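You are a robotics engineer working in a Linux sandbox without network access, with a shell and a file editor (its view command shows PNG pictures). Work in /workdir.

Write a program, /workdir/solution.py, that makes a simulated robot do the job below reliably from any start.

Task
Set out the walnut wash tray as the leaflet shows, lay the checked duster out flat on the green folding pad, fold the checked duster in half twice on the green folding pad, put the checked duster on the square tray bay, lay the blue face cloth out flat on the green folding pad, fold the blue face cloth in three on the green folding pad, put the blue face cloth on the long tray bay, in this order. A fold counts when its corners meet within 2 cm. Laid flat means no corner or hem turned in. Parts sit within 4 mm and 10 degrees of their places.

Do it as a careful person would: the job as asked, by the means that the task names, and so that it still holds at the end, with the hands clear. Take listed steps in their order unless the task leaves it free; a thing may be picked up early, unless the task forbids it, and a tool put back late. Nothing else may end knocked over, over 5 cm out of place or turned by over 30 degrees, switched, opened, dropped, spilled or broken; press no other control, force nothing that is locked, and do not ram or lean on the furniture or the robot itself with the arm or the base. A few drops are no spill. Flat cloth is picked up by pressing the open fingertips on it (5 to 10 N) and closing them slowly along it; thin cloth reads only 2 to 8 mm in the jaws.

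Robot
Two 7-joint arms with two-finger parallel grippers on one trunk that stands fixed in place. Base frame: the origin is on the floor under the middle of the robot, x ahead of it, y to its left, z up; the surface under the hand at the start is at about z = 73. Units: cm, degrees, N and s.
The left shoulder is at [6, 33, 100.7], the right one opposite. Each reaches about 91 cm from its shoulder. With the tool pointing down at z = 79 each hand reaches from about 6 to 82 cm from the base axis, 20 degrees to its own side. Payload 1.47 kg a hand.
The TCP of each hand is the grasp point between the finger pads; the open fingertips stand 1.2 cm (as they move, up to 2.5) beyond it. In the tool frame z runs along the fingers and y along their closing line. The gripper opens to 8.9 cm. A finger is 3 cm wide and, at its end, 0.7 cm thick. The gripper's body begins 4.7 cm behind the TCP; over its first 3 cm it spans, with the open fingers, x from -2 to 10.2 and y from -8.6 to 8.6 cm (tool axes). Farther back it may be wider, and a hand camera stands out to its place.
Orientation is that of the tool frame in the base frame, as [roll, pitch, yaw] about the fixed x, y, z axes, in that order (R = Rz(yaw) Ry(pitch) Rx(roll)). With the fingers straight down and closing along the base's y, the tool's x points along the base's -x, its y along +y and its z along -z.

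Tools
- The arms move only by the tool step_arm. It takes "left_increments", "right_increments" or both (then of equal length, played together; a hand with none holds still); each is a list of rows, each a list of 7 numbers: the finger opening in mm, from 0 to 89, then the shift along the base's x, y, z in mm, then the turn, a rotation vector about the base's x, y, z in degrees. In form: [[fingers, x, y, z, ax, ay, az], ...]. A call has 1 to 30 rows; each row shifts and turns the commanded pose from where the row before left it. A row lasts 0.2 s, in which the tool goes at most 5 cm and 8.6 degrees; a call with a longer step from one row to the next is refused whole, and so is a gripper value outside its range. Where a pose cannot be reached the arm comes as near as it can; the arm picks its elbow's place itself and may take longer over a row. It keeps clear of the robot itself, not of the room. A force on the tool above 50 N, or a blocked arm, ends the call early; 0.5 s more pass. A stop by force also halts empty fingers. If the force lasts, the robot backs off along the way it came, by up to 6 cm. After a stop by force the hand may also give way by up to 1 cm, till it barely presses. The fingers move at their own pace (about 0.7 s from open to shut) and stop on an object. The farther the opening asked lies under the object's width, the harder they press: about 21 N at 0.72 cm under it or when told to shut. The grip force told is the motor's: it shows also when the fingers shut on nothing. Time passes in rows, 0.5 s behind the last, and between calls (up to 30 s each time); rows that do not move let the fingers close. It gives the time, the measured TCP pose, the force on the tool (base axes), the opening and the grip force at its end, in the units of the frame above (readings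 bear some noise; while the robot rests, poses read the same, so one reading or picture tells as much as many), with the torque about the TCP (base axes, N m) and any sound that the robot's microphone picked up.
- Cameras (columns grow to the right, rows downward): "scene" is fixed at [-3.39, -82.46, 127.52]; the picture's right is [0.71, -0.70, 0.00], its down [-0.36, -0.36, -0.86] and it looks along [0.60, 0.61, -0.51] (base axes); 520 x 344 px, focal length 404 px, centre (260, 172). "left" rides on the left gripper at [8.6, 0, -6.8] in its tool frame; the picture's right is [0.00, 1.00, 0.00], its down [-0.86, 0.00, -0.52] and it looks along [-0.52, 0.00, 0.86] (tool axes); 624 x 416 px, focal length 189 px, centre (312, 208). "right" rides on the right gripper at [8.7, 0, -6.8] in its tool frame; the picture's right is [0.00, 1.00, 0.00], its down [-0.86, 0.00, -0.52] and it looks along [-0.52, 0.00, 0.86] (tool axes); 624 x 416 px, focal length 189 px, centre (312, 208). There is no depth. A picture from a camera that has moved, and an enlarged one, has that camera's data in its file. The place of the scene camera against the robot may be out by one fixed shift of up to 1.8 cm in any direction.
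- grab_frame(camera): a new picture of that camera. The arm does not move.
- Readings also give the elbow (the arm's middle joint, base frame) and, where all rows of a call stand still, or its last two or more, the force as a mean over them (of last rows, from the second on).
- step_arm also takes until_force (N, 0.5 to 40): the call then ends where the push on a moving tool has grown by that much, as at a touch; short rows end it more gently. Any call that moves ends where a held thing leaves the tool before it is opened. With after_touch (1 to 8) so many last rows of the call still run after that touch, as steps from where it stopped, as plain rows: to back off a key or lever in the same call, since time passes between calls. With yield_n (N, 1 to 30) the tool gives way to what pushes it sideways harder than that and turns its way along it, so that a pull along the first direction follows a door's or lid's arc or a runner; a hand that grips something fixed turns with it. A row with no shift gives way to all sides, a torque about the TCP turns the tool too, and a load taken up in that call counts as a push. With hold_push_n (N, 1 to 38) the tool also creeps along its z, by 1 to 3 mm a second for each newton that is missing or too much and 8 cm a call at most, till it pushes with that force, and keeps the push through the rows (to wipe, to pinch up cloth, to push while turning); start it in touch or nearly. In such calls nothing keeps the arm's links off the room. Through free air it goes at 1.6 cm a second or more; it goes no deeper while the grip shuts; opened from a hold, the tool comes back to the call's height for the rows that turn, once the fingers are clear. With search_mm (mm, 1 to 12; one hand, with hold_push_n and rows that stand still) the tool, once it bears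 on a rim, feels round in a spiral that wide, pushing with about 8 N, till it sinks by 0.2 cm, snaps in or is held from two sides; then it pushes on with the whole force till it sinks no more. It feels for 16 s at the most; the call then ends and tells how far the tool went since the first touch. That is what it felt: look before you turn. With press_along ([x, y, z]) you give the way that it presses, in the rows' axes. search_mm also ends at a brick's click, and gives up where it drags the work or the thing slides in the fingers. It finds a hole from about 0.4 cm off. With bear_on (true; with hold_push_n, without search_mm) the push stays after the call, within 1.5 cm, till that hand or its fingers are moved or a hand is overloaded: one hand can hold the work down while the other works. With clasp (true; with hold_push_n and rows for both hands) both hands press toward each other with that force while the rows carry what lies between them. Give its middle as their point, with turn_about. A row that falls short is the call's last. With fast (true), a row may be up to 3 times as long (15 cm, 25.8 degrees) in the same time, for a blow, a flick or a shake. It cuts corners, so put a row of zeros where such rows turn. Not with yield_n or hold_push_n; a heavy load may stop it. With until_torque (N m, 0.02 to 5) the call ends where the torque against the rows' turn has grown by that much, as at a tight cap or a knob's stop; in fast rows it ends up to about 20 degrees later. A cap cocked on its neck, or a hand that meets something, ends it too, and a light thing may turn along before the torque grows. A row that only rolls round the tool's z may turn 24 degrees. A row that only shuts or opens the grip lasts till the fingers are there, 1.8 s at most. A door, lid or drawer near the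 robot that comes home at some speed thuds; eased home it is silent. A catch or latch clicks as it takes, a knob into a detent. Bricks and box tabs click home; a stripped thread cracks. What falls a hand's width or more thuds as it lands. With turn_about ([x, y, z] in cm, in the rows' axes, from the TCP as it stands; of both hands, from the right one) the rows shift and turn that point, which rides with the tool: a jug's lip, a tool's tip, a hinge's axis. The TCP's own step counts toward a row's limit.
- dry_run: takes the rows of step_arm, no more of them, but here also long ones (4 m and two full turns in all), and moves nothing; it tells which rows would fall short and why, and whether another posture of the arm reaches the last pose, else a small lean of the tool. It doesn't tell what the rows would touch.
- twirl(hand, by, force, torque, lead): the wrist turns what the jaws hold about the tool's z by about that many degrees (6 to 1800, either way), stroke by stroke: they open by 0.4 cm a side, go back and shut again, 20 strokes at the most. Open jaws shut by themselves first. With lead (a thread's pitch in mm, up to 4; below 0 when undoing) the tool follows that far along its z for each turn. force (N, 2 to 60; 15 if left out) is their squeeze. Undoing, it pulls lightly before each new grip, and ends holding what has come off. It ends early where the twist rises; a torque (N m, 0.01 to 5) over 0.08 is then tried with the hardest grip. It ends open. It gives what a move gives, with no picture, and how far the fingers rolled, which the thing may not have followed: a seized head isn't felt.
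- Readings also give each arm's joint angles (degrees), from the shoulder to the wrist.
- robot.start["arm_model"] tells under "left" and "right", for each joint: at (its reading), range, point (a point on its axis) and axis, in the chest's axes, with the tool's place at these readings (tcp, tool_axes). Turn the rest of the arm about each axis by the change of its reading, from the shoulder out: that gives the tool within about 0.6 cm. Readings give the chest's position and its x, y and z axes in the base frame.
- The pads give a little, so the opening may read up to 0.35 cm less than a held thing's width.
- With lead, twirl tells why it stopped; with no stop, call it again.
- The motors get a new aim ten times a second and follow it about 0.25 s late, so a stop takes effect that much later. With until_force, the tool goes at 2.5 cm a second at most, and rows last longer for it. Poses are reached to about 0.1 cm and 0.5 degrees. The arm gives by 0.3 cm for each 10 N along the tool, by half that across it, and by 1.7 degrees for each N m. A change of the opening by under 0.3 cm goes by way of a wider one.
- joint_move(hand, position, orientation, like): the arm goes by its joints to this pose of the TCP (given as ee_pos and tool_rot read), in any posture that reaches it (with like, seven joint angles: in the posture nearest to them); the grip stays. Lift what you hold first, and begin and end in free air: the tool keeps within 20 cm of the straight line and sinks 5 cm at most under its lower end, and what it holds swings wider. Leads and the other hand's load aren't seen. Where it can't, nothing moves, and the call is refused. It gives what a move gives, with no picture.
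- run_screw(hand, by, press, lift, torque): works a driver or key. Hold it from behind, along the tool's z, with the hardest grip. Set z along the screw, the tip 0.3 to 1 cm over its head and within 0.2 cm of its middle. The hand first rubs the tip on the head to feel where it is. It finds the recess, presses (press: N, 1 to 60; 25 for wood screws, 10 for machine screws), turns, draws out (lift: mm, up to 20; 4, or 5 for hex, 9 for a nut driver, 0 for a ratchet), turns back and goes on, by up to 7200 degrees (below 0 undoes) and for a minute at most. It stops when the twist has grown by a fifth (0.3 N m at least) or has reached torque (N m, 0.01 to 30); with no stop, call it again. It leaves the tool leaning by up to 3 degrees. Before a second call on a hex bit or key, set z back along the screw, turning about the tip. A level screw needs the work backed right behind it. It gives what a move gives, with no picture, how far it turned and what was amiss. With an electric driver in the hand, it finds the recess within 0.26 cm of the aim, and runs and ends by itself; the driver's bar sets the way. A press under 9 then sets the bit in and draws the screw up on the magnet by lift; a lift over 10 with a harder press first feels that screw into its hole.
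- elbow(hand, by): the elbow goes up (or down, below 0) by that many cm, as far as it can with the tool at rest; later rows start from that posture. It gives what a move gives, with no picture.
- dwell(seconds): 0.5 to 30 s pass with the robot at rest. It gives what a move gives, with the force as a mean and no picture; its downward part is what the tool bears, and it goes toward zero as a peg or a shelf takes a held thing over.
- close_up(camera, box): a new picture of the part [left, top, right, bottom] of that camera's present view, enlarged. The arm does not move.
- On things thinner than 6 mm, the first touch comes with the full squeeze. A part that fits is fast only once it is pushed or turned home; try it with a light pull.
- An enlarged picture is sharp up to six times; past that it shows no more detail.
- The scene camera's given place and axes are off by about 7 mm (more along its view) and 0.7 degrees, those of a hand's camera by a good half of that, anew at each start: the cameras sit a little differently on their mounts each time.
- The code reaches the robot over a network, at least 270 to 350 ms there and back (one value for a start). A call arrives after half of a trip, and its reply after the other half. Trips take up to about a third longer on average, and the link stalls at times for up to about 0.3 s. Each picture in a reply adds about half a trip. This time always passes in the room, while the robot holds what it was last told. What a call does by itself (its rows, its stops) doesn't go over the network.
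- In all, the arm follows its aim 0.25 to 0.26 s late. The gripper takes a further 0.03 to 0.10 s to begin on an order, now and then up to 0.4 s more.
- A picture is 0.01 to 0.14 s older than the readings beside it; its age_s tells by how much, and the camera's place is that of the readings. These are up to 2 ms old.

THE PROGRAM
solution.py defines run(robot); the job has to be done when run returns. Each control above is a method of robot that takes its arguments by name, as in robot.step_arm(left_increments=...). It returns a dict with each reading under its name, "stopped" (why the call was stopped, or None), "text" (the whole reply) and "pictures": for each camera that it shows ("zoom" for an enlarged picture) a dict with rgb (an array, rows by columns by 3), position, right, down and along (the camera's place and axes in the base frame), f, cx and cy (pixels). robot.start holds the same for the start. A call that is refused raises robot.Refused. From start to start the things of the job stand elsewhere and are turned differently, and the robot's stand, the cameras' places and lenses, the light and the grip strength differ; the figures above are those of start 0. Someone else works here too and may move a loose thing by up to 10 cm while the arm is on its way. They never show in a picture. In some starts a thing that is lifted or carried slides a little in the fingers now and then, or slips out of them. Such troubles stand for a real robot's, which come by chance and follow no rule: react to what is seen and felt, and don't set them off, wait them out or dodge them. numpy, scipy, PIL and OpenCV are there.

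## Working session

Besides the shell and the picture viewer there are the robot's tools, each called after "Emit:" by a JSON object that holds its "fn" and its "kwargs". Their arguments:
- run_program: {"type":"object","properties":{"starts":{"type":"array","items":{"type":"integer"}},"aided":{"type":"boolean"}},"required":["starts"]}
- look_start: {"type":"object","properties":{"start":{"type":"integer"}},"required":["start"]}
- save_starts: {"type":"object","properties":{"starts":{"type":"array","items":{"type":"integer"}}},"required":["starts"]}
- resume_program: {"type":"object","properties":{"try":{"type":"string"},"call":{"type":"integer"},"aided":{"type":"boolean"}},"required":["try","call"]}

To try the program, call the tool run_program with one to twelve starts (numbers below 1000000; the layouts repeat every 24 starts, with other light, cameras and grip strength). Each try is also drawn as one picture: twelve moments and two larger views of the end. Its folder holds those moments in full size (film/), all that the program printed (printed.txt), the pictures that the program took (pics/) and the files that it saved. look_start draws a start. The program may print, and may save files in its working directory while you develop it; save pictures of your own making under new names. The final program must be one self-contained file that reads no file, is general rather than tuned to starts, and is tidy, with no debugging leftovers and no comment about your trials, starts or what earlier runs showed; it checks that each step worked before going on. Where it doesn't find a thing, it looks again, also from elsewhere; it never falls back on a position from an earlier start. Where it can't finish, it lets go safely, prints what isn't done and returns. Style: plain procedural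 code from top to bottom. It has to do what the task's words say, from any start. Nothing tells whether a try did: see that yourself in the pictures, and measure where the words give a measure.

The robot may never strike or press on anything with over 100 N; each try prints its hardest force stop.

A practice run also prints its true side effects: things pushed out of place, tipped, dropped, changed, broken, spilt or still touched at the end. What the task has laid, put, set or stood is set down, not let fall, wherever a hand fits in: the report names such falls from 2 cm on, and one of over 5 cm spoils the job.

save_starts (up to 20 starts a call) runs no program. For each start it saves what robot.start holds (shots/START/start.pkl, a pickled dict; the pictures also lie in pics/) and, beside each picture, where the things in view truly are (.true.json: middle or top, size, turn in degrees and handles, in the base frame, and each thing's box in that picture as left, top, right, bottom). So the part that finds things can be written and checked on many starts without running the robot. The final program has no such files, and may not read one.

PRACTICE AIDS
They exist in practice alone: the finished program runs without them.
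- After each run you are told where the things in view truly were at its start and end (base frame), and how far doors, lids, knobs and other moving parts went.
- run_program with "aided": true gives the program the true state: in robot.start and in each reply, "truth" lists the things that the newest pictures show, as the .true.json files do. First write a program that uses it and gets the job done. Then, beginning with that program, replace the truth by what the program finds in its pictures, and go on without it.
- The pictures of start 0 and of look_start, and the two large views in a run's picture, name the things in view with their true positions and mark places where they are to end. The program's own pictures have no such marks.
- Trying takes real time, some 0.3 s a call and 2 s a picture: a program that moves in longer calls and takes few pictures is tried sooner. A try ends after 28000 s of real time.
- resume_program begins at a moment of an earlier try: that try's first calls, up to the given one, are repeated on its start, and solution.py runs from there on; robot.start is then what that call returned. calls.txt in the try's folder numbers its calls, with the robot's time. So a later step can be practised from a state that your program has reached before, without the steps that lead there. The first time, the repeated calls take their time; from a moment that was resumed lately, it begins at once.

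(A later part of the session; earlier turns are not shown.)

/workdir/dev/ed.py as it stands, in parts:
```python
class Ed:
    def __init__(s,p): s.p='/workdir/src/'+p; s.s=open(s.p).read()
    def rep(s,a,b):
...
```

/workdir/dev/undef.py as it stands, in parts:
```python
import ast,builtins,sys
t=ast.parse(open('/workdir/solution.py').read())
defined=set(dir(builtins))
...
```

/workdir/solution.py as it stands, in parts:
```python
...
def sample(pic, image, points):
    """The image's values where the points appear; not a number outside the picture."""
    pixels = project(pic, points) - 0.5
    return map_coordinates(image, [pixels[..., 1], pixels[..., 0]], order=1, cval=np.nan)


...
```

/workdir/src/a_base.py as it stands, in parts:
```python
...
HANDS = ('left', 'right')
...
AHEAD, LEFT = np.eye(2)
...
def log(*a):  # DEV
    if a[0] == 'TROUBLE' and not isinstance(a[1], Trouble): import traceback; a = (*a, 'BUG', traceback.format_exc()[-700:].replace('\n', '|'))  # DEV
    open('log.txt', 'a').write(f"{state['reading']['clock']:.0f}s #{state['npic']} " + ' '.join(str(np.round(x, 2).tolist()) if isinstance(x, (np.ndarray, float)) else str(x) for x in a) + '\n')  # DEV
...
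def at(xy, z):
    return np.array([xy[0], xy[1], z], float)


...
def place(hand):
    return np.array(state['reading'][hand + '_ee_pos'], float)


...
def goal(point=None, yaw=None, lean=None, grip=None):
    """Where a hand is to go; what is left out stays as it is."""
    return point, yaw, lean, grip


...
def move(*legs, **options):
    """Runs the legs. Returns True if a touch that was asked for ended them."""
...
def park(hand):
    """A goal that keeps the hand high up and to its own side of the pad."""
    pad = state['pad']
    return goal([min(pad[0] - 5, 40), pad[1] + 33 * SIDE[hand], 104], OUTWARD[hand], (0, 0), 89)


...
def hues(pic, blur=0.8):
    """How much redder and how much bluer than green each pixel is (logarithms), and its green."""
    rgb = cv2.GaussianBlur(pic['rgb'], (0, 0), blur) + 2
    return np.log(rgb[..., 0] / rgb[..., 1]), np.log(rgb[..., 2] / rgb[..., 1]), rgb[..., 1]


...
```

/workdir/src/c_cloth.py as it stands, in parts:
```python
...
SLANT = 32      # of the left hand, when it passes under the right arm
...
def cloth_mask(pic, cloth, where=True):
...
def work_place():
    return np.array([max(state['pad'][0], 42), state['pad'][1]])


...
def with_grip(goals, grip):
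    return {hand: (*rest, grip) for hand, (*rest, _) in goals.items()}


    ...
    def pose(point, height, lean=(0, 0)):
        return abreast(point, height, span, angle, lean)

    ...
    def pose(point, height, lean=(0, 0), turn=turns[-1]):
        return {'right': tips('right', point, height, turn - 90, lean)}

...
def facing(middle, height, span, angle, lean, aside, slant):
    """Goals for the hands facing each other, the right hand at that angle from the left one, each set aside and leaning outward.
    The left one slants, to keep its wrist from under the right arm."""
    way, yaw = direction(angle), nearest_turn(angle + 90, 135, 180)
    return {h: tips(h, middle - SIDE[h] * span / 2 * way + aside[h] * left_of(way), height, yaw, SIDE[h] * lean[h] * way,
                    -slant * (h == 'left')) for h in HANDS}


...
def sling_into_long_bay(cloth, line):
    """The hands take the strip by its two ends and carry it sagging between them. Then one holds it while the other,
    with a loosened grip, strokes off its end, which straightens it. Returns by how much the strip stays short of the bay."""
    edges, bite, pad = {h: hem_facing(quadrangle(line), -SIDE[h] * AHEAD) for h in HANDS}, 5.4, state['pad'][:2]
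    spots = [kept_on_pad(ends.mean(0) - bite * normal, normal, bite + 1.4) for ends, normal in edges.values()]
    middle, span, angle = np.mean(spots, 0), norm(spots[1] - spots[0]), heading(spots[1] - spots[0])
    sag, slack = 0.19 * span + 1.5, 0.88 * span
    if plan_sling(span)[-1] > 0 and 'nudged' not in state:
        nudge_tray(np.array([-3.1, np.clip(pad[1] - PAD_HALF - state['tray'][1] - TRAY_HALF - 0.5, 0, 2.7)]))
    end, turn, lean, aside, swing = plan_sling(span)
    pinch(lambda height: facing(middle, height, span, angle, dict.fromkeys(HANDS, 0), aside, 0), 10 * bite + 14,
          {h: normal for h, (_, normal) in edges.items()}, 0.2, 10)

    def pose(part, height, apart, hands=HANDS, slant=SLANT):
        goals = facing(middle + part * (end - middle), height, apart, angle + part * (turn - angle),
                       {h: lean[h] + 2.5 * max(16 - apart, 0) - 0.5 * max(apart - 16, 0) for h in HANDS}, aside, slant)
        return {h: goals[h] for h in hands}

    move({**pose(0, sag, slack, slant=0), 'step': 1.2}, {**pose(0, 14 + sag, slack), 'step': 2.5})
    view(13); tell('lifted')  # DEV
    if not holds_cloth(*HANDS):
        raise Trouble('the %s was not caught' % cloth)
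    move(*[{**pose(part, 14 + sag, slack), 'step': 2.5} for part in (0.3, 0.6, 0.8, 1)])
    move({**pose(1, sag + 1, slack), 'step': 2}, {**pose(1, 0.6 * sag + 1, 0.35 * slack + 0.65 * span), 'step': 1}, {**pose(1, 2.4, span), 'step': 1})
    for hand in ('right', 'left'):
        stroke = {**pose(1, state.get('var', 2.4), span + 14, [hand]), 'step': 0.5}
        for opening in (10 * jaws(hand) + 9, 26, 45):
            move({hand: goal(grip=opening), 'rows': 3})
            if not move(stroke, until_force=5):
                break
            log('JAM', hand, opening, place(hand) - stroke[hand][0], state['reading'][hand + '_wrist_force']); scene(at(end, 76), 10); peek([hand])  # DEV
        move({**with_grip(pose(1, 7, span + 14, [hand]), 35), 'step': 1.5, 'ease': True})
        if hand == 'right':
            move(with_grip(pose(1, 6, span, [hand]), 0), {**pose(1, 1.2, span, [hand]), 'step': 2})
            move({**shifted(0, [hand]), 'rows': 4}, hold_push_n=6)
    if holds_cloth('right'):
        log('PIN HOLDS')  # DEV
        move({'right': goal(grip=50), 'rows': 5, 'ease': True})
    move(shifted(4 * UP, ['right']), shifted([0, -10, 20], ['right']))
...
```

```bash
cd /workdir; sed -n 722,767p src/c_cloth.py; cat src/d_job.py; cat dev/build.sh; sed -n 1,135p src/a_base.py; sed -n 222,270p src/a_base.py; diff <(sed -n '/^def facing/,/^def sling/p' src_v25/c_cloth.py) <(sed -n '/^def facing/,/^def sling/p' src/c_cloth.py)
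```

```text
    pinch(lambda height: pose(first, height, turn=turns[0]), 40, {'right': normal}, 0.5)
    move(*[{**pose(point, 4.5, turn=turn), 'step': 1.2} for point, turn in zip([first, *bend], [turns[0], *turns])])
    if not holds_cloth('right'):
        raise Trouble('the %s was not caught' % cloth)
    view(10)  # DEV
    move({**pose(last - 14 * ahead, 5.5), 'step': 1.5}, {**pose(last - 2 * ahead, 5.5), 'step': 1.5})
    lay_crease(pose, last, ahead, 1.5, 30)


def facing(middle, height, span, angle, lean, aside, slant):
    """Goals for the hands facing each other, the right hand at that angle from the left one, each set aside and leaning outward.
    The left one slants, to keep its wrist from under the right arm."""
    way, yaw = direction(angle), nearest_turn(angle + 90, 135, 180)
    return {h: tips(h, middle - SIDE[h] * span / 2 * way + aside[h] * left_of(way), height, yaw, SIDE[h] * lean[h] * way,
                    -slant * (h == 'left')) for h in HANDS}


def plan_sling(span):
    """The hands' middle, angle, leans and side-steps for laying the strip, which lands a little to their right, in the long bay.
    If that is far for the left hand, it takes its end further left and stops as near as it can: the last value is by how much it stays short."""
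    for short in np.arange(0, 20, 0.3):
        shift, aside = min(short, 1.6), {'left': np.clip(short - 1.6, 0, 2.2), 'right': 0}
        swing = short - shift - aside['left']
        end, turn = bay_middle(LONG_BAY) + [0.4 - 0.8 * shift, 0.5 + shift + swing / 2], state['tray'][2] - math.degrees(swing / span)
        lean = {'left': 7 + 3 * shift + 2 * swing, 'right': 15}
        point, yaw, tilt, _ = facing(end, 1.2, span, turn, lean, aside, SLANT)['left']
        if stretch('left', point, np.r_[yaw, tilt]) < LONGEST + 1.5:
            break
    log('short of the bay', short, tilt, aside['left'], swing)  # DEV
    return end, turn, lean, aside, swing


def nudge_tray(by):
    """The right hand's open fingers take the tray's far outer corner between them, and push it by so much."""
    yaw, z = 135 + state['tray'][2], TABLE_Z + 0.6 + finger_reach(5)
    touch, back = placed(state['tray'], (TRAY_HALF - 0.9, 0.9 - TRAY_HALF)), -2.5 * direction(yaw)
    move({'right': goal(at(touch + back, 90), yaw, (0, 0), 50)}, {'right': goal(at(touch + back, z + 3))})
    if not move({'right': goal(at(touch + back, z)), 'step': 0.5}, until_force=5):
        state['nudged'] = True
        move({'right': goal(at(touch, z)), 'step': 0.3}, {'right': goal(at(touch + by, z)), 'step': 0.3}, until_force=25)
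    tell('nudged'); log('by', by, state['reading']['right_wrist_force']); scene(at(touch + by, 75), 8)  # DEV
    move(shifted(at(back, 0), ['right']), shifted(at(back, 14), ['right']))
    find_tray()




# ---------------------------------------------------------------- the job

# heap: where from the pad it is looked for first; shortest, longest: bounds of the folded cloth's four sides,
# in rising order; rumpling: by how much its outline may be worse once it has been carried to its bay.
Folding = namedtuple('Folding', 'heap fold put bay shortest longest least_area rumpling')
FOLDINGS = {
    DUSTER: Folding((2, 26), fold_in_four, draw_into_square_bay, SQUARE_BAY, [13.0] * 4, [15.2] * 4, 196, 0.4),
    FACE_CLOTH: Folding((14, 30), fold_in_three, sling_into_long_bay, LONG_BAY, [7.3, 7.3, 22.6, 22.6], [9.1, 9.1, 27.6, 27.6], 190, 0.6),
}


def untidiness(cloth, line):
    """By how many cm the outline is worse than that of a folded cloth whose corners meet."""
    folding, quad = FOLDINGS[cloth], quadrangle(line)
    sides = np.sort(side_lengths(quad))
    return max(*(folding.shortest - sides), *(sides - folding.longest), corner_gaps(line, quad).max() - 1.3,
               (folding.least_area - area(line)) / 20)


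def overhang(line, bay):
    return max((bay[::2] - in_tray(line)).max(), (in_tray(line) - bay[1::2]).max())


def fold_and_put_away(cloth):
    """Lays the cloth flat, folds it and puts it on its bay, and begins again when one of these comes out badly."""
    folding, look = FOLDINGS[cloth], FOLDINGS[cloth].heap
    state['begun'] = state['reading']['clock']
    for allowance in np.arange(0, 1.5, 0.15):
        line = lay_flat(cloth, find_cloth(cloth, look))
        look = 0, 0
        try:
            log('FOLD', cloth)  # DEV
            folding.fold(cloth, line)
            line = find_cloth(cloth)
            log('FOLDED', float(untidiness(cloth, line))); scene(at(line.mean(0), 74), 9 if cloth == DUSTER else 11)  # DEV
            if untidiness(cloth, line) > allowance and time_used() < 1:
                continue
            find_tray()
            short = folding.put(cloth, line) or 0
            look = bay_middle(folding.bay) - state['pad'][:2]
            line = look_in_bay(cloth, folding.bay)
            untidy, outside = untidiness(cloth, line) - folding.rumpling, overhang(line, folding.bay) - 1.4
            log('PUT', float(untidy), float(outside), float(short)); move({'right': park('right')}); scene(at(line.mean(0), 74.5), 9 if cloth == DUSTER else 11)  # DEV
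            if max(untidy, outside - short) < allowance or time_used() > 1:
                if untidy > 0.5:
                    print('Not done: the corners of the %s do not meet' % cloth)
                if outside > 1:
                    print('Not done: the %s sticks out of its bay' % cloth)
                return
        except MISHAPS as trouble:
            log('TROUBLE', trouble)  # DEV
            put_down_anyhow()
    raise Trouble('the %s could not be folded and put away' % cloth)


def check_tray():
    """Looks whether the parts are still in their places, and sets back any that is not."""
    state.update(heaps=[], loose=[name for name in PARTS if name != DISH])
    find_tray()
    seen = survey('right', placed(state['tray'], (9, 7)), 100)[1]
    log('check', [(name.split()[0], name in seen and (state['parts'][name][:2] - placed(state['tray'], PARTS[name].place)).round(1).tolist()) for name in state['loose']])  # DEV
    state['loose'] = [name for name in state['loose']
                      if name not in seen or norm(state['parts'][name][:2] - placed(state['tray'], PARTS[name].place)) > 0.6]
    set_out_parts()


def run(robot):
    begin(robot)
    to_do = ['the wash tray', *FOLDINGS]
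    try:
        get_ready()
        set_out_tray()
        to_do.pop(0)
        tell('tray')  # DEV
        for cloth in FOLDINGS:
            fold_and_put_away(cloth)
            to_do.pop(0)
        check_tray()
    except MISHAPS as trouble:
        log('TROUBLE', trouble)  # DEV
        print('Stopped:', trouble, '- not done:', ', '.join(to_do or ['the last check of the tray']))
    except Exception:  # DEV
        import traceback; log(traceback.format_exc()[-900:])  # DEV
    lift_clear(HANDS)
    tell('end'); pickle.dump(state['replies'], open('log.pkl', 'wb'))  # DEV
cd /workdir; cat src/a_base.py src/b_tray.py src/c_cloth.py src/d_job.py src/y_dev.py > solution.py; python3 dev/undef.py
import itertools
import math
import re
from collections import Counter, namedtuple
import time, pickle  # DEV

import cv2
import numpy as np
from scipy.ndimage import gaussian_filter1d, map_coordinates
from scipy.optimize import least_squares
from scipy.spatial.transform import Rotation

# Lengths are in cm, angles in degrees, jaw openings in mm.
HANDS = ('left', 'right')
SIDE = {'left': 1, 'right': -1}
OTHER = {'left': 'right', 'right': 'left'}
OUTWARD = {'left': 270, 'right': 90}        # yaw at which a hand's camera is on its outer side
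FINGERS_DOWN = np.diag([-1.0, 1.0, -1.0])
CAMERA_PLACE = np.array([8.6, 0.0, -6.8])   # in the tool frame
TIP = 2.5                                   # the fingertips stand this far beyond the TCP
SHORTEST, LONGEST = 19.0, 62.5              # the arm's stretch from shoulder to wrist
TABLE_Z = 73.0
PAD_Z = 73.3
PAD_HALF = 17.0
PAD_COLOUR = np.array([72.0, 88.0, 80.0])   # every picture is balanced so that the pad has this colour
UP = np.array([0.0, 0.0, 1.0])
AHEAD, LEFT = np.eye(2)

state = {}


class Trouble(Exception):
    """A step did not work."""


MISHAPS = Trouble, ValueError, IndexError   # the last two come from pictures that make no sense


def log(*a):  # DEV
    if a[0] == 'TROUBLE' and not isinstance(a[1], Trouble): import traceback; a = (*a, 'BUG', traceback.format_exc()[-700:].replace('\n', '|'))  # DEV
    open('log.txt', 'a').write(f"{state['reading']['clock']:.0f}s #{state['npic']} " + ' '.join(str(np.round(x, 2).tolist()) if isinstance(x, (np.ndarray, float)) else str(x) for x in a) + '\n')  # DEV
def tell(tag):  # DEV
    r = state['reading']; log(f"[{tag}] rt={time.time()-state['t0']:.0f} L{r['left_ee_pos']} w{r['left_width']} R{r['right_ee_pos']} w{r['right_width']}")  # DEV
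def truth(name):  # DEV
    t = state.get('truth', {}).get(name); return np.array([*t['centre'], t['yaw'], t['tilt']]) if t and 'centre' in t else np.zeros(5)  # DEV
# ---------------------------------------------------------------- geometry

def unit(v):
    return np.asarray(v, float) / max(np.linalg.norm(v), 1e-9)


def norm(v):
    return float(np.linalg.norm(v))


def cross(a, b):
    return a[..., 0] * b[..., 1] - a[..., 1] * b[..., 0]


def left_of(v):
    return np.array([-v[1], v[0]])


def heading(v):
    return math.degrees(math.atan2(v[1], v[0]))


def direction(angle):
    return np.array([math.cos(math.radians(angle)), math.sin(math.radians(angle))])


def at(xy, z):
    return np.array([xy[0], xy[1], z], float)


def nearest_turn(angle, to, period):
    return to + (angle - to + period / 2) % period - period / 2


# ---------------------------------------------------------------- moving the arms
# An attitude is (yaw, lean x, lean y): the tool is turned by the yaw, which is counted on
# through the wrist's range, and its fingertips are then swung towards the lean's direction.

def tool_axes(attitude):
    lean = Rotation.from_rotvec([attitude[2], -attitude[1], 0], degrees=True)
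    return (lean * Rotation.from_euler('z', attitude[0], degrees=True)).as_matrix() @ FINGERS_DOWN


def keep(reply):  # DEV
    state['replies'].append({k: v for k, v in reply.items() if k != 'pictures'})  # DEV
    state.setdefault('truth', {}).update({t['name']: t for t in reply.get('truth') or []})  # DEV
    state['npic'] += len(reply.get('pictures') or {})  # DEV
def call(control, **arguments):
    """Calls one of the robot's controls and keeps its readings."""
    try:
        reply = getattr(state['robot'], control)(**arguments)
    except state['robot'].Refused as refusal:
        raise Trouble(str(refusal))
    if 'left_ee_pos' in reply:
        state['reading'] = reply
    keep(reply)  # DEV
    return reply


def place(hand):
    return np.array(state['reading'][hand + '_ee_pos'], float)


def axes(hand):
    return Rotation.from_euler('xyz', state['reading'][hand + '_tool_rot'], degrees=True).as_matrix()


def jaws(hand):
    return state['reading'][hand + '_width']


def bearing(hand, point):
    return heading(np.asarray(point)[:2] - state['shoulder'][hand][:2])


def attitude_of(hand):
    """The measured attitude, with the yaw that the wrist's last joint tells."""
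    fingers = axes(hand)[:, 2]
    lean = unit(fingers[:2]) * math.degrees(math.acos(np.clip(-fingers[2], -1, 1)))
    turned = Rotation.from_rotvec([-lean[1], lean[0], 0], degrees=True).as_matrix() @ axes(hand) @ FINGERS_DOWN
    wrist = bearing(hand, place(hand)) + 180 + SIDE[hand] * state['reading'][hand + '_joint angles'][6]
    return np.array([nearest_turn(heading(turned[:, 0]), wrist, 360), *lean])


def begin(robot):
    state.clear()
    state.update(robot=robot, reading=robot.start)
    state.update(t0=time.time(), replies=[], npic=0); keep(robot.start)  # DEV
    model, chest = robot.start['arm_model'], np.array(robot.start['chest position'])
    state['shoulder'] = {hand: chest + model[hand]['point'][0] for hand in HANDS}
def move(*legs, **options):
    """Runs the legs. Returns True if a touch that was asked for ended them."""
    hands = [h for h in HANDS if any(h in leg for leg in legs)]
    points = waypoints(legs, hands)
    while points:
        rows, owners = increments(points, hands)
        reply = call('step_arm', **rows, **options)
        early = re.search(r'row (\d+)', reply['text'])
        done = min(int(early.group(1)) if early else 30, len(owners))
        last = points[owners[done - 1]]
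        for h in hands:
            state['aim'][h], state['attitude'][h], state['grip'][h] = last[h][:3], last[h][3:6], last[h][6]
        stopped = reply['stopped']
        if early and not stopped: log('early', reply['text'][early.start():][:90].split('\n')[0])  # DEV
        if stopped and ('as was asked' in stopped or 'it sank' in stopped):
            return True
        if stopped and ('held' in state or 'left the tool' not in stopped):
            for h in hands:
                state['attitude'][h] = attitude_of(h)
            raise Trouble(stopped)
        points = points[owners[done - 1] + (not stopped):] if early or done == len(owners) else points[owners[done]:]
    if 'hold_push_n' not in options:
        for h in hands:
            off = Rotation.from_matrix(axes(h) @ tool_axes(last[h][3:6]).T).magnitude()
            if norm(place(h) - last[h][:3]) > 2 or math.degrees(off) > 8:
                state['attitude'][h] = attitude_of(h)
                log('short', h, last[h], place(h), state['attitude'][h], state['reading'][h + '_joint angles'])  # DEV
                raise Trouble('the %s hand did not get there' % h)
    return False


def tidy_posture(hand, slack=40, twist=0):
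    """Brings the elbow up over the line from shoulder to hand, with that twist of the upper arm, if the arm can."""
    side, angle = SIDE[hand], bearing(hand, place(hand))
    joints = state['reading'][hand + '_joint angles']
    if abs(joints[2] - twist) < slack and abs(joints[4]) < 90:
        return
    like = [-side * angle - twist, 0, twist, 120, 0, 60, side * (state['attitude'][hand][0] - angle - 180)]
    try:
        call('joint_move', hand=hand, position=place(hand).tolist(), like=[float(a) for a in like],
             orientation=list(state['reading'][hand + '_tool_rot']))
    except Trouble:
        return
    state['attitude'][hand] = attitude_of(hand)
    log('tidied', hand, joints, state['reading'][hand + '_joint angles'])  # DEV


def yaw_to_close_along(hand, point, closing, prefer):
    """The yaw, within the wrist's range, at which the jaws close along that direction."""
13c13
<         shift, aside = min(short, 1.3), {'left': np.clip(short - 1.3, 0, 2.2), 'right': 0}
---
>         shift, aside = min(short, 1.6), {'left': np.clip(short - 1.6, 0, 2.2), 'right': 0}
15,17c15,17
<         end, turn = bay_middle(LONG_BAY) + [0.4 - shift, 1 + shift + swing / 2], state['tray'][2] - math.degrees(swing / span)
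<         lean = {'left': 7 + 4 * shift + 2 * swing, 'right': 15}
<         point, yaw, tilt, _ = facing(end, 1.2, span, turn, lean, aside, 32)['left']
---
>         end, turn = bay_middle(LONG_BAY) + [0.4 - 0.8 * shift, 0.5 + shift + swing / 2], state['tray'][2] - math.degrees(swing / span)
>         lean = {'left': 7 + 3 * shift + 2 * swing, 'right': 15}
>         point, yaw, tilt, _ = facing(end, 1.2, span, turn, lean, aside, SLANT)['left']
25,31c25,33
<     """The right hand's open fingers push the tray so far towards the pad."""
<     side, z = placed(state['tray'], (2.5, -TRAY_HALF - 1.5)), TABLE_Z + 0.6 + finger_reach(8)
<     move({'right': goal(at(side - LEFT, 90), 90 + state['tray'][2], (0, 0), 80)}, {'right': goal(at(side - LEFT, z + 3))})
<     if not move({'right': goal(at(side - LEFT, z)), 'step': 0.5}, until_force=5):
<         move({'right': goal(at(side + by * LEFT, z)), 'step': 0.3}, until_force=25)
<     tell('nudged')  # DEV
<     move(shifted(at(-LEFT, 0), ['right']), shifted(at(-LEFT, 14), ['right']))
---
>     """The right hand's open fingers take the tray's far outer corner between them, and push it by so much."""
>     yaw, z = 135 + state['tray'][2], TABLE_Z + 0.6 + finger_reach(5)
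>     touch, back = placed(state['tray'], (TRAY_HALF - 0.9, 0.9 - TRAY_HALF)), -2.5 * direction(yaw)
>     move({'right': goal(at(touch + back, 90), yaw, (0, 0), 50)}, {'right': goal(at(touch + back, z + 3))})
>     if not move({'right': goal(at(touch + back, z)), 'step': 0.5}, until_force=5):
>         state['nudged'] = True
>         move({'right': goal(at(touch, z)), 'step': 0.3}, {'right': goal(at(touch + by, z)), 'step': 0.3}, until_force=25)
>     tell('nudged'); log('by', by, state['reading']['right_wrist_force']); scene(at(touch + by, 75), 8)  # DEV
>     move(shifted(at(back, 0), ['right']), shifted(at(back, 14), ['right']))
```

```bash
cd /workdir; cp -r src src_v28; python3 - <<'E'
import re
p='src/c_cloth.py'; s=open(p).read()
a=s.index('    """The hands take the strip by its two ends and carry it sagging between them. Then one')
b=s.index('    edges, bite, pad =',a)
s=s[:a]+'    """The hands take the strip by its two ends and carry it sagging between them. Returns by how much it stays short of the bay."""\n'+s[b:]
a=s.index('    def pose(part, height, apart, hands=HANDS, slant=SLANT):')
b=s.index("    move({**pose(0, sag, slack, slant=0)")
s=s[:a]+'''    def pose(part, height, apart, slant=SLANT):
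        return facing(middle + part * (end - middle), height, apart, angle + part * (turn - angle),
                      {h: lean[h] + 2.5 * max(16 - min(apart, span), 0) for h in HANDS}, aside, slant)

'''+s[b:]
a=s.index("    move({**pose(1, sag + 1, slack), 'step': 2}")
s=s[:a]+'''    move({**pose(1, sag + 1, slack), 'step': 2}, {**pose(1, 0.6 * sag + 1, 0.35 * slack + 0.65 * span), 'step': 1},
         {**pose(1, 1.4, span + 0.5), 'step': 1})
    move({**with_grip(pose(1, 1.7, span + 5), 40), 'rows': 6, 'ease': True}, {**pose(1, 2.7, span + 8), 'step': 0.7},
         {**pose(1, 5.5, span + 8), 'step': 2})
    move({'right': goal(place('right') + [0, -10, 16])})
    move({'left': goal(place('left') + [2, 12, 8])}, {'left': goal(at(work_place() - 6 * LEFT, 98), lean=(0, 0))}, {'left': park('left')})
    return 1.4 * swing
'''
open(p,'w').write(s)
E
grep -n "^SLANT" src/*.py; ls; ls -d */028* 2>/dev/null; for d in $(ls -d */028*/*/ 2>/dev/null); do echo $d; grep -E " tray \[|LOOK|PUT|short of" $d/log.txt | grep -B3 PUT | tail -4 | cut -c1-150; done 2>&1 | head -70
```

```text
src/c_cloth.py:11:SLANT = 32      # of the left hand, when it passes under the right arm
dev
pics
runs
shots
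solution.py
src
src_v14
src_v15
src_v16
src_v17
src_v18
src_v19
src_v20
src_v21
src_v22
src_v23
src_v24
src_v25
src_v26
src_v27
src_v28
start0
runs/028_start480
runs/028_start488
runs/028_start489
runs/028_start491
runs/028_start492
runs/028_start493
runs/028_start494
runs/028_start497
runs/028_start499
runs/028_start500
runs/028_start501
runs/028_start503
```

```bash
cd /workdir; python3 - <<'E'
import re,glob,numpy as np
for d in sorted(glob.glob('runs/028_start*')):
    try: L=open(d+'/log.txt').read().split('\n')
    except Exception as e: print(d,e); continue
    tray=None; short=None; look=None
    for l in L:
        m=re.search(r' tray \[(.*?)\]',l)
        if m: tray=eval(m.group(1))
        m=re.search(r'short of the bay (\S+)',l)
        if m: short=m.group(1)
        if 'LOOK' in l: look=l
        if 'PUT' in l and short is not None:
            print(d[-3:],short,tray,re.search(r'sides (\[.*?\])',look).group(1),re.search(r'mid (\[.*?\])',look).group(1),l.split('PUT')[1]); short=None
E
```

```text
480 5.4 (50.41, -44.95, -0.61) [24.1, 8.6, 23.2, 8.1] [-2.3, -39.1]  -0.46 2.58 1.9
480 5.4 (50.4, -44.94, -0.6) [24.4, 7.8, 24.4, 7.8] [-1.8, -39.1]  -0.51 2.07 1.9
480 5.7 (50.47, -44.97, -0.58) [25.6, 8.4, 22.6, 9.5] [-1.9, -39.9]  0.43 2.53 2.2
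488 0.0 (45.69, -32.53, 0.37) [8.3, 23.7, 8.8, 22.0] [0.4, -44.9]  -0.04 -1.7 0.0
489 0.0 (40.46, -42.45, 0.45) [7.3, 24.6, 8.4, 22.1] [0.4, -44.6]  -0.12 -1.99 0.0
491 0.0 (40.48, -27.5, 0.05) [7.8, 24.0, 8.8, 21.6] [0.1, -44.9]  0.41 -1.99 0.0
491 0.0 (40.5, -27.51, 0.05) [8.1, 23.4, 7.9, 24.4] [0.8, -44.9]  -0.53 -2.27 0.0
492 0.0 (50.61, -37.46, 0.02) [8.2, 25.9, 8.6, 23.0] [0.1, -44.7]  -0.65 -2.39 0.0
493 0.0 (50.6, -37.2, -0.01) [9.7, 22.9, 8.7, 21.4] [0.1, -44.6]  0.61 -1.02 0.0
493 0.0 (50.59, -37.23, 0.05) [9.0, 24.0, 7.6, 23.2] [0.9, -44.2]  0.05 -2.03 0.0
494 0.0 (50.6, -37.38, 0.07) [8.3, 26.5, 9.5, 23.5] [-0.2, -44.7]  -0.02 -1.93 0.0
497 0.9 (45.44, -42.27, 0.05) [8.3, 24.8, 9.2, 20.5] [-0.6, -44.3]  1.52 -1.25 0.0
497 0.9 (45.44, -42.36, 0.04) [5.8, 23.3, 11.0, 22.3] [-0.0, -44.7]  1.2 -0.97 0.0
497 0.9 (45.44, -42.37, 0.01) [8.1, 24.7, 8.0, 22.3] [-1.2, -44.2]  -0.25 -1.15 0.0
499 0.0 (45.17, -32.28, 0.56) [7.7, 23.3, 8.1, 24.4] [0.1, -44.2]  -0.49 -1.77 0.0
500 0.9 (45.67, -42.46, 0.09) [23.9, 7.3, 22.1, 9.7] [-1.0, -43.7]  0.55 -1.11 0.0
500 0.9 (45.67, -42.5, 0.02) [8.4, 22.8, 8.2, 21.4] [-0.5, -44.2]  0.56 -1.18 0.0
500 0.9 (45.69, -42.45, 0.11) [7.4, 23.0, 8.6, 22.4] [-0.9, -43.8]  -0.14 -0.14 0.0
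501 0.0 (40.24, -37.37, 0.34) [8.1, 25.2, 7.7, 23.6] [-0.7, -44.4]  -0.55 -2.11 0.0
503 0.0 (40.55, -37.21, -0.0) [9.0, 24.7, 7.5, 22.5] [0.0, -44.5]  -0.23 -2.02 0.0
```

```bash
cd /workdir; for d in runs/028_start* runs/031_start*; do echo $d $(grep '\[tray\]' $d/log.txt | cut -c1-30) $(grep -m1 ' PUT ' $d/log.txt | cut -c1-7) $(tail -1 $d/log.txt | cut -c1-34); done; grep -n "PATIENCE\|time_used" src/[a-d]_*.py
cat > dev/final.py <<'E'
import re
s=''.join(open('/workdir/src/'+f).read() for f in ('a_base.py','b_tray.py','c_cloth.py','d_job.py'))
s='\n'.join(l.rstrip() for l in s.split('\n') if not l.rstrip().endswith('# DEV'))
s=re.sub(r'\n{4,}','\n\n\n',s).rstrip('\n')+'\n'
open('/workdir/solution.py','w').write(s)
E
python3 dev/final.py; python3 dev/undef.py; python3 -c "import solution"; python3 -m pyflakes solution.py 2>&1 | head; grep -n "DEV\|log(\|tell(\|truth\|'var'\|open(\|pickle\|time\.\|print(" solution.py; wc solution.py; awk 'length>140' solution.py | wc -l; python3 - <<'E'
import ast,re
s=open('/workdir/solution.py').read(); t=ast.parse(s)
for n in t.body:
    names=[]
    if isinstance(n,(ast.FunctionDef,ast.ClassDef)): names=[n.name]
    elif isinstance(n,ast.Assign): names=[x.id for tt in n.targets for x in ast.walk(tt) if isinstance(x,ast.Name)]
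    elif isinstance(n,(ast.Import,ast.ImportFrom)): names=[a.asname or a.name for a in n.names]
    for x in names:
        if not any(isinstance(y,ast.Name) and y.id==x and isinstance(y.ctx,ast.Load) for y in ast.walk(t)): print('unused',x)
    if isinstance(n,ast.FunctionDef):
        st={x.id for x in ast.walk(n) if isinstance(x,ast.Name) and isinstance(x.ctx,ast.Store)}|{a.arg for a in n.args.args}
        ld={x.id for x in ast.walk(n) if isinstance(x,ast.Name) and isinstance(x.ctx,ast.Load)}
        if st-ld-{'_'}: print(n.name,'unused local',st-ld)
E
timeout 60 python3 dev/mock.py 2>&1 | tail -8
```

```text
runs/028_start480 692s #64 [tray] rt=786 L[40.3, 934s #8 2424s #190 [end] rt=5883 L[39.98,
runs/028_start488 647s #62 [tray] rt=753 L[39.91 904s #7 1303s #110 [end] rt=2591 L[40.03,
runs/028_start489 745s #89 [tray] rt=811 L[35.31 1092s # 1550s #143 [end] rt=3019 L[35.37,
runs/028_start491 634s #68 [tray] rt=697 L[35.45 1054s # 2011s #165 [end] rt=4710 L[35.48,
runs/028_start492 648s #63 [tray] rt=737 L[39.86 972s #8 1344s #113 [end] rt=2605 L[39.99,
runs/028_start493 626s #62 [tray] rt=703 L[39.9, 880s #8 1978s #161 [end] rt=4484 L[39.99,
runs/028_start494 619s #62 [tray] rt=681 L[39.81 981s #8 1529s #132 [end] rt=3248 L[39.96,
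runs/028_start497 684s #62 [tray] rt=786 L[39.99 980s #8 2063s #159 [end] rt=4688 L[39.99,
runs/028_start499 791s #70 [tray] rt=864 L[39.94 1056s # 1437s #116 [end] rt=2615 L[40.06,
runs/028_start500 694s #70 [tray] rt=785 L[39.97 1566s # 3121s #233 [end] rt=7392 L[40.05,
runs/028_start501 810s #68 [tray] rt=910 L[35.33 1119s # 1763s #135 [end] rt=3458 L[35.4, 3
runs/028_start503 723s #67 [tray] rt=816 L[35.38 997s #8 1294s #114 [end] rt=2502 L[35.6, 3
runs/031_start720 724s #67 [tray] rt=670 L[39.96 1615s # 3562s #218 [end] rt=7562 L[39.98,
runs/031_start721 621s #64 [tray] rt=582 L[39.92 862s #8 1527s #131 [end] rt=3318 L[39.99,
runs/031_start722 632s #62 [tray] rt=587 L[35.61 930s #8 1920s #160 [end] rt=4195 L[35.63,
runs/031_start723 663s #65 [tray] rt=618 L[40.04 974s #8 1872s #152 [end] rt=3671 L[39.96,
runs/031_start724 642s #62 [tray] rt=576 L[40.01 2574s #143 [end] rt=4469 L[39.96,
runs/031_start725 629s #62 [tray] rt=568 L[35.13 1228s # 2456s #201 [end] rt=5817 L[35.56,
runs/031_start726 631s #62 [tray] rt=570 L[35.59 854s #7 2787s #245 [end] rt=5349 L[35.74,
runs/031_start727 625s #62 [tray] rt=587 L[39.97 1901s # 4527s #356 [end] rt=9737 L[40.0, 3
runs/031_start730 706s #64 [tray] rt=656 L[40.06 1222s # 2988s #226 [end] rt=6969 L[40.01,
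runs/031_start735 614s #62 [tray] rt=541 L[40.04 853s #7 2220s #197 [end] rt=5185 L[39.97,
runs/031_start738 671s #65 [tray] rt=615 L[40.06 1819s # 2191s #180 [end] rt=5190 L[40.06,
runs/031_start742 631s #62 [tray] rt=562 L[39.87 988s #8 1633s #136 [end] rt=3427 L[40.08,
src/c_cloth.py:12:PATIENCE = 1200  # s
src/c_cloth.py:111:def time_used():
src/c_cloth.py:113:    return (state['reading']['clock'] - state['begun']) / PATIENCE
src/c_cloth.py:559:    while time_used() < 1.5:
src/c_cloth.py:561:        if fits(line, *FLAT_SIDES[cloth], 0.7 + 0.45 * time_used()) and covered > 0.97 - 0.012 * time_used() and on_the_pad:
src/c_cloth.py:563:        if time_used() > 0.9 and fits(line, *FLAT_SIDES[cloth], 2.5 * time_used()) and covered > 1.07 - 0.13 * time_used() and on_the_pad:
src/d_job.py:38:            if untidiness(cloth, line) > allowance and time_used() < 1:
src/d_job.py:46:            if max(untidy, outside - short) < allowance or time_used() > 1:
undefined set()
unused [] dups []
python3.13: No module named pyflakes
340:    return np.log(rgb[..., 0] / rgb[..., 1]), np.log(rgb[..., 2] / rgb[..., 1]), rgb[..., 1]
1549:            print('Not done: a corner of the %s stays turned in' % cloth)
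1816:                    print('Not done: the corners of the %s do not meet' % cloth)
1818:                    print('Not done: the %s sticks out of its bay' % cloth)
1847:        print('Stopped:', trouble, '- not done:', ', '.join(to_do or ['the last check of the tray']))
 1848 11937 89444 solution.py
6
patches unused local {'count', '_'}
label_heading unused local {'part', '_'}
cloth_mask unused local {'green'}
   Z hands=(0.8, [61.0, -16.0, 93.0], [183.0, 20.0, 1.0], [40.0, -17.0, 93.0], [183.0, 0.0, -0.0])
   slingS lfar=63.7 llean=59
   Z2 hands=(0.8, [61.0, -16.0, 93.0], [183.0, 20.0, 1.0], [40.0, -17.0, 93.0], [183.0, -0.0, 0.0])
   slingS llean=59 lfar=63.5
   slingS llean=58 lfar=63.4
   slingS llean=61
   Z hands=(2.1, [39.0, 13.0, 93.0], [183.0, -0.0, 0.0], [61.0, 10.0, 94.0], [183.0, 12.0, 1.0])
```

```bash
cd /workdir; for f in patches label_heading cloth_mask; do sed -n "/^def $f(/,/^def /p" solution.py | head -24; done; grep -n "label_heading" solution.py; awk 'length>140 {print NR": "length}' solution.py; grep -n "#" solution.py | cut -c1-170 | head -70; python3 -c "
import random; random.seed(22); L=random.sample(range(24),10); print([24*random.randrange(50,400)+l for l in L], L)"
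```

```text
def patches(mask, least):
    """The connected parts of the mask that have so many pixels, largest first."""
    count, labels, stats, _ = cv2.connectedComponentsWithStats(mask.astype(np.uint8))
    order = 1 + np.argsort(-stats[1:, cv2.CC_STAT_AREA])
    return [labels == i for i in order if stats[i, cv2.CC_STAT_AREA] >= least]


def border(mask):
def label_heading(name, middle):
    """The direction in which the label of a bottle on the pad faces, from views all round it."""
    part, angles = PARTS[name], np.arange(0, 360, 2)
    outward = np.array([direction(angle) for angle in angles])
    skin = np.array([[at(middle + 1.5 * way, PAD_Z + z) for z in np.arange(1.7, 3.5, 0.2)] for way in outward])
    facing, paper = [], []
    for yaw in (300, 180, 60):
        move({'right': goal(at(middle - 9 * direction(yaw), 84), yaw, (0, 0), 89)})
        pic = close_up('right', at(middle, PAD_Z + 3), 4)
        red, blue, _ = hues(pic)
        facing.append(outward @ unit(pic['position'][:2] - middle))
        paper.append((np.hypot(sample(pic, red, skin) - 0.05, sample(pic, blue, skin) + 0.08) < 0.17).mean(1))
    paper = np.array(paper)[np.argmax(facing, 0), np.arange(len(angles))]
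    window = np.abs(nearest_turn(angles[:, None] - angles, 0, 360)) < 70
    near = window[np.argmax(window @ paper)] & (paper > 0.5)
    if near.sum() < 20:
        raise Trouble('the label of the %s is not seen' % name)
    return heading(outward[near].sum(0))


def peck(point, rim):
def cloth_mask(pic, cloth, where=True):
    red, blue, green = hues(pic)
    if cloth == DUSTER:
        mask = (red > 0.12) & (blue > 0.02 - 0.25 * red) & (red > blue)
    else:
        mask = (blue > 0.1) & (red < -0.1) & (red > -0.4 - 2 * blue)
    mask &= (pic['rgb'].max(2) > 35) & where
    found = patches(cv2.morphologyEx(mask.astype(np.uint8), cv2.MORPH_CLOSE, np.ones((5, 5), np.uint8)), 150)
    return found[0] if found else None


def outline(pic, cloth, z=CLOTH_Z):
843:def label_heading(name, middle):
898:        turn = tray[2] + 180 - label_heading(name, pose[:2]) if 'bottle' in name else 0
534: 148
737: 142
1303: 144
1635: 147
1669: 150
1721: 145
12:# Lengths are in cm, angles in degrees, jaw openings in mm.
16:OUTWARD = {'left': 270, 'right': 90}        # yaw at which a hand's camera is on its outer side
18:CAMERA_PLACE = np.array([8.6, 0.0, -6.8])   # in the tool frame
19:TIP = 2.5                                   # the fingertips stand this far beyond the TCP
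20:SHORTEST, LONGEST = 19.0, 62.5              # the arm's stretch from shoulder to wrist
24:PAD_COLOUR = np.array([72.0, 88.0, 80.0])   # every picture is balanced so that the pad has this colour
35:MISHAPS = Trouble, ValueError, IndexError   # the last two come from pictures that make no sense
38:# ---------------------------------------------------------------- geometry
72:# ---------------------------------------------------------------- moving the arms
73:# An attitude is (yaw, lean x, lean y): the tool is turned by the yaw, which is counted on
74:# through the wrist's range, and its fingertips are then swung towards the lean's direction.
265:# ---------------------------------------------------------------- cameras
360:# ---------------------------------------------------------------- the pad, and the cameras' mounts
453:# ---------------------------------------------------------------- the tray and its parts
455:# rim: height of the outline that is seen from above; hold: height of the fingertips when it is set in;
456:# place: in the tray's frame, as the leaflet shows it; floor: the level it stands on there.
601:        if bottle:    # the cap hides the far side of the shoulder
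1000:# ---------------------------------------------------------------- seeing cloth
1006:BITE = 3.2      # so much of a hem is taken between the jaws
1008:SLANT = 32      # of the left hand, when it passes under the right arm
1009:PATIENCE = 1200  # s
1144:# ---------------------------------------------------------------- handling cloth
1309:# ---------------------------------------------------------------- laying cloth out flat
1569:# ---------------------------------------------------------------- folding, and into the tray
1664:    end = hem - np.clip((hem - middle) @ ahead - 11.8, 1.9, 2.45) * ahead    # the crease lies beyond the fingertips
1774:# ---------------------------------------------------------------- the job
1776:# heap: where from the pad it is looked for first; shortest, longest: bounds of the folded cloth's four sides,
1777:# in rising order; rumpling: by how much its outline may be worse once it has been carried to its bay.
[4492, 1807, 5112, 8587, 3398, 7973, 6483, 1787, 8282, 1457] [4, 7, 0, 19, 14, 5, 3, 11, 2, 17]
```

```bash
cd /workdir; sed -i 's/^    count, labels, stats, _ = cv2.connectedComponentsWithStats(mask.astype(np.uint8))/    _, labels, stats, _ = cv2.connectedComponentsWithStats(mask.astype(np.uint8))/' src/a_base.py src/b_tray.py src/c_cloth.py
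sed -i 's/^    part, angles = PARTS\[name\], np.arange(0, 360, 2)/    angles = np.arange(0, 360, 2)/' src/b_tray.py
python3 - <<'E'
p='/workdir/src/c_cloth.py'; s=open(p).read()
s=s.replace("def cloth_mask(pic, cloth, where=True):\n    red, blue, green = hues(pic)","def cloth_mask(pic, cloth, where=True):\n    red, blue, _ = hues(pic)")
open(p,'w').write(s)
E
cp solution.py /tmp/prev.py; python3 dev/final.py; diff /tmp/prev.py solution.py; python3 dev/undef.py; python3 -c "import solution; print('ok')"; sed -n '/^def sling_into/,$p' solution.py | sed -n '1,34p;85,125p'; cp solution.py final_v29.py; cp -r src src_v29
```

```text
345c345
<     count, labels, stats, _ = cv2.connectedComponentsWithStats(mask.astype(np.uint8))
---
>     _, labels, stats, _ = cv2.connectedComponentsWithStats(mask.astype(np.uint8))
845c845
<     part, angles = PARTS[name], np.arange(0, 360, 2)
---
>     angles = np.arange(0, 360, 2)
1013c1013
<     red, blue, green = hues(pic)
---
>     red, blue, _ = hues(pic)
undefined set()
unused [] dups []
ok
def sling_into_long_bay(cloth, line):
    """The hands take the strip by its two ends and carry it sagging between them. Returns by how much it stays short of the bay."""
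    edges, bite, pad = {h: hem_facing(quadrangle(line), -SIDE[h] * AHEAD) for h in HANDS}, 5.4, state['pad'][:2]
    spots = [kept_on_pad(ends.mean(0) - bite * normal, normal, bite + 1.4) for ends, normal in edges.values()]
    middle, span, angle = np.mean(spots, 0), norm(spots[1] - spots[0]), heading(spots[1] - spots[0])
    sag, slack = 0.19 * span + 1.5, 0.88 * span
    if plan_sling(span)[-1] > 0 and 'nudged' not in state:
        nudge_tray(np.array([-3.1, np.clip(pad[1] - PAD_HALF - state['tray'][1] - TRAY_HALF - 0.5, 0, 2.7)]))
    end, turn, lean, aside, swing = plan_sling(span)
    pinch(lambda height: facing(middle, height, span, angle, dict.fromkeys(HANDS, 0), aside, 0), 10 * bite + 14,
          {h: normal for h, (_, normal) in edges.items()}, 0.2, 10)

    def pose(part, height, apart, slant=SLANT):
        return facing(middle + part * (end - middle), height, apart, angle + part * (turn - angle),
                      {h: lean[h] + 2.5 * max(16 - min(apart, span), 0) for h in HANDS}, aside, slant)

    move({**pose(0, sag, slack, slant=0), 'step': 1.2}, {**pose(0, 14 + sag, slack), 'step': 2.5})
    if not holds_cloth(*HANDS):
        raise Trouble('the %s was not caught' % cloth)
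    move(*[{**pose(part, 14 + sag, slack), 'step': 2.5} for part in (0.3, 0.6, 0.8, 1)])
    move({**pose(1, sag + 1, slack), 'step': 2}, {**pose(1, 0.6 * sag + 1, 0.35 * slack + 0.65 * span), 'step': 1},
         {**pose(1, 1.4, span + 0.5), 'step': 1})
    move({**with_grip(pose(1, 1.7, span + 5), 40), 'rows': 6, 'ease': True}, {**pose(1, 2.7, span + 8), 'step': 0.7},
         {**pose(1, 5.5, span + 8), 'step': 2})
    move({'right': goal(place('right') + [0, -10, 16])})
    move({'left': goal(place('left') + [2, 12, 8])}, {'left': goal(at(work_place() - 6 * LEFT, 98), lean=(0, 0))}, {'left': park('left')})
    return 1.4 * swing


# ---------------------------------------------------------------- the job

# heap: where from the pad it is looked for first; shortest, longest: bounds of the folded cloth's four sides,
# in rising order; rumpling: by how much its outline may be worse once it has been carried to its bay.
Folding = namedtuple('Folding', 'heap fold put bay shortest longest least_area rumpling')
    seen = survey('right', placed(state['tray'], (9, 7)), 100)[1]
    state['loose'] = [name for name in state['loose']
                      if name not in seen or norm(state['parts'][name][:2] - placed(state['tray'], PARTS[name].place)) > 0.6]
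    set_out_parts()


def run(robot):
    begin(robot)
    to_do = ['the wash tray', *FOLDINGS]
    try:
        get_ready()
        set_out_tray()
        to_do.pop(0)
        for cloth in FOLDINGS:
            fold_and_put_away(cloth)
            to_do.pop(0)
        check_tray()
    except MISHAPS as trouble:
        print('Stopped:', trouble, '- not done:', ', '.join(to_do or ['the last check of the tray']))
    lift_clear(HANDS)
```

```bash
cd /workdir; cmp solution.py final_v29.py && echo same; ls -dt runs/* | head -3
```

```text
same
runs/032_start13
runs/032_start12
runs/032_start4
```

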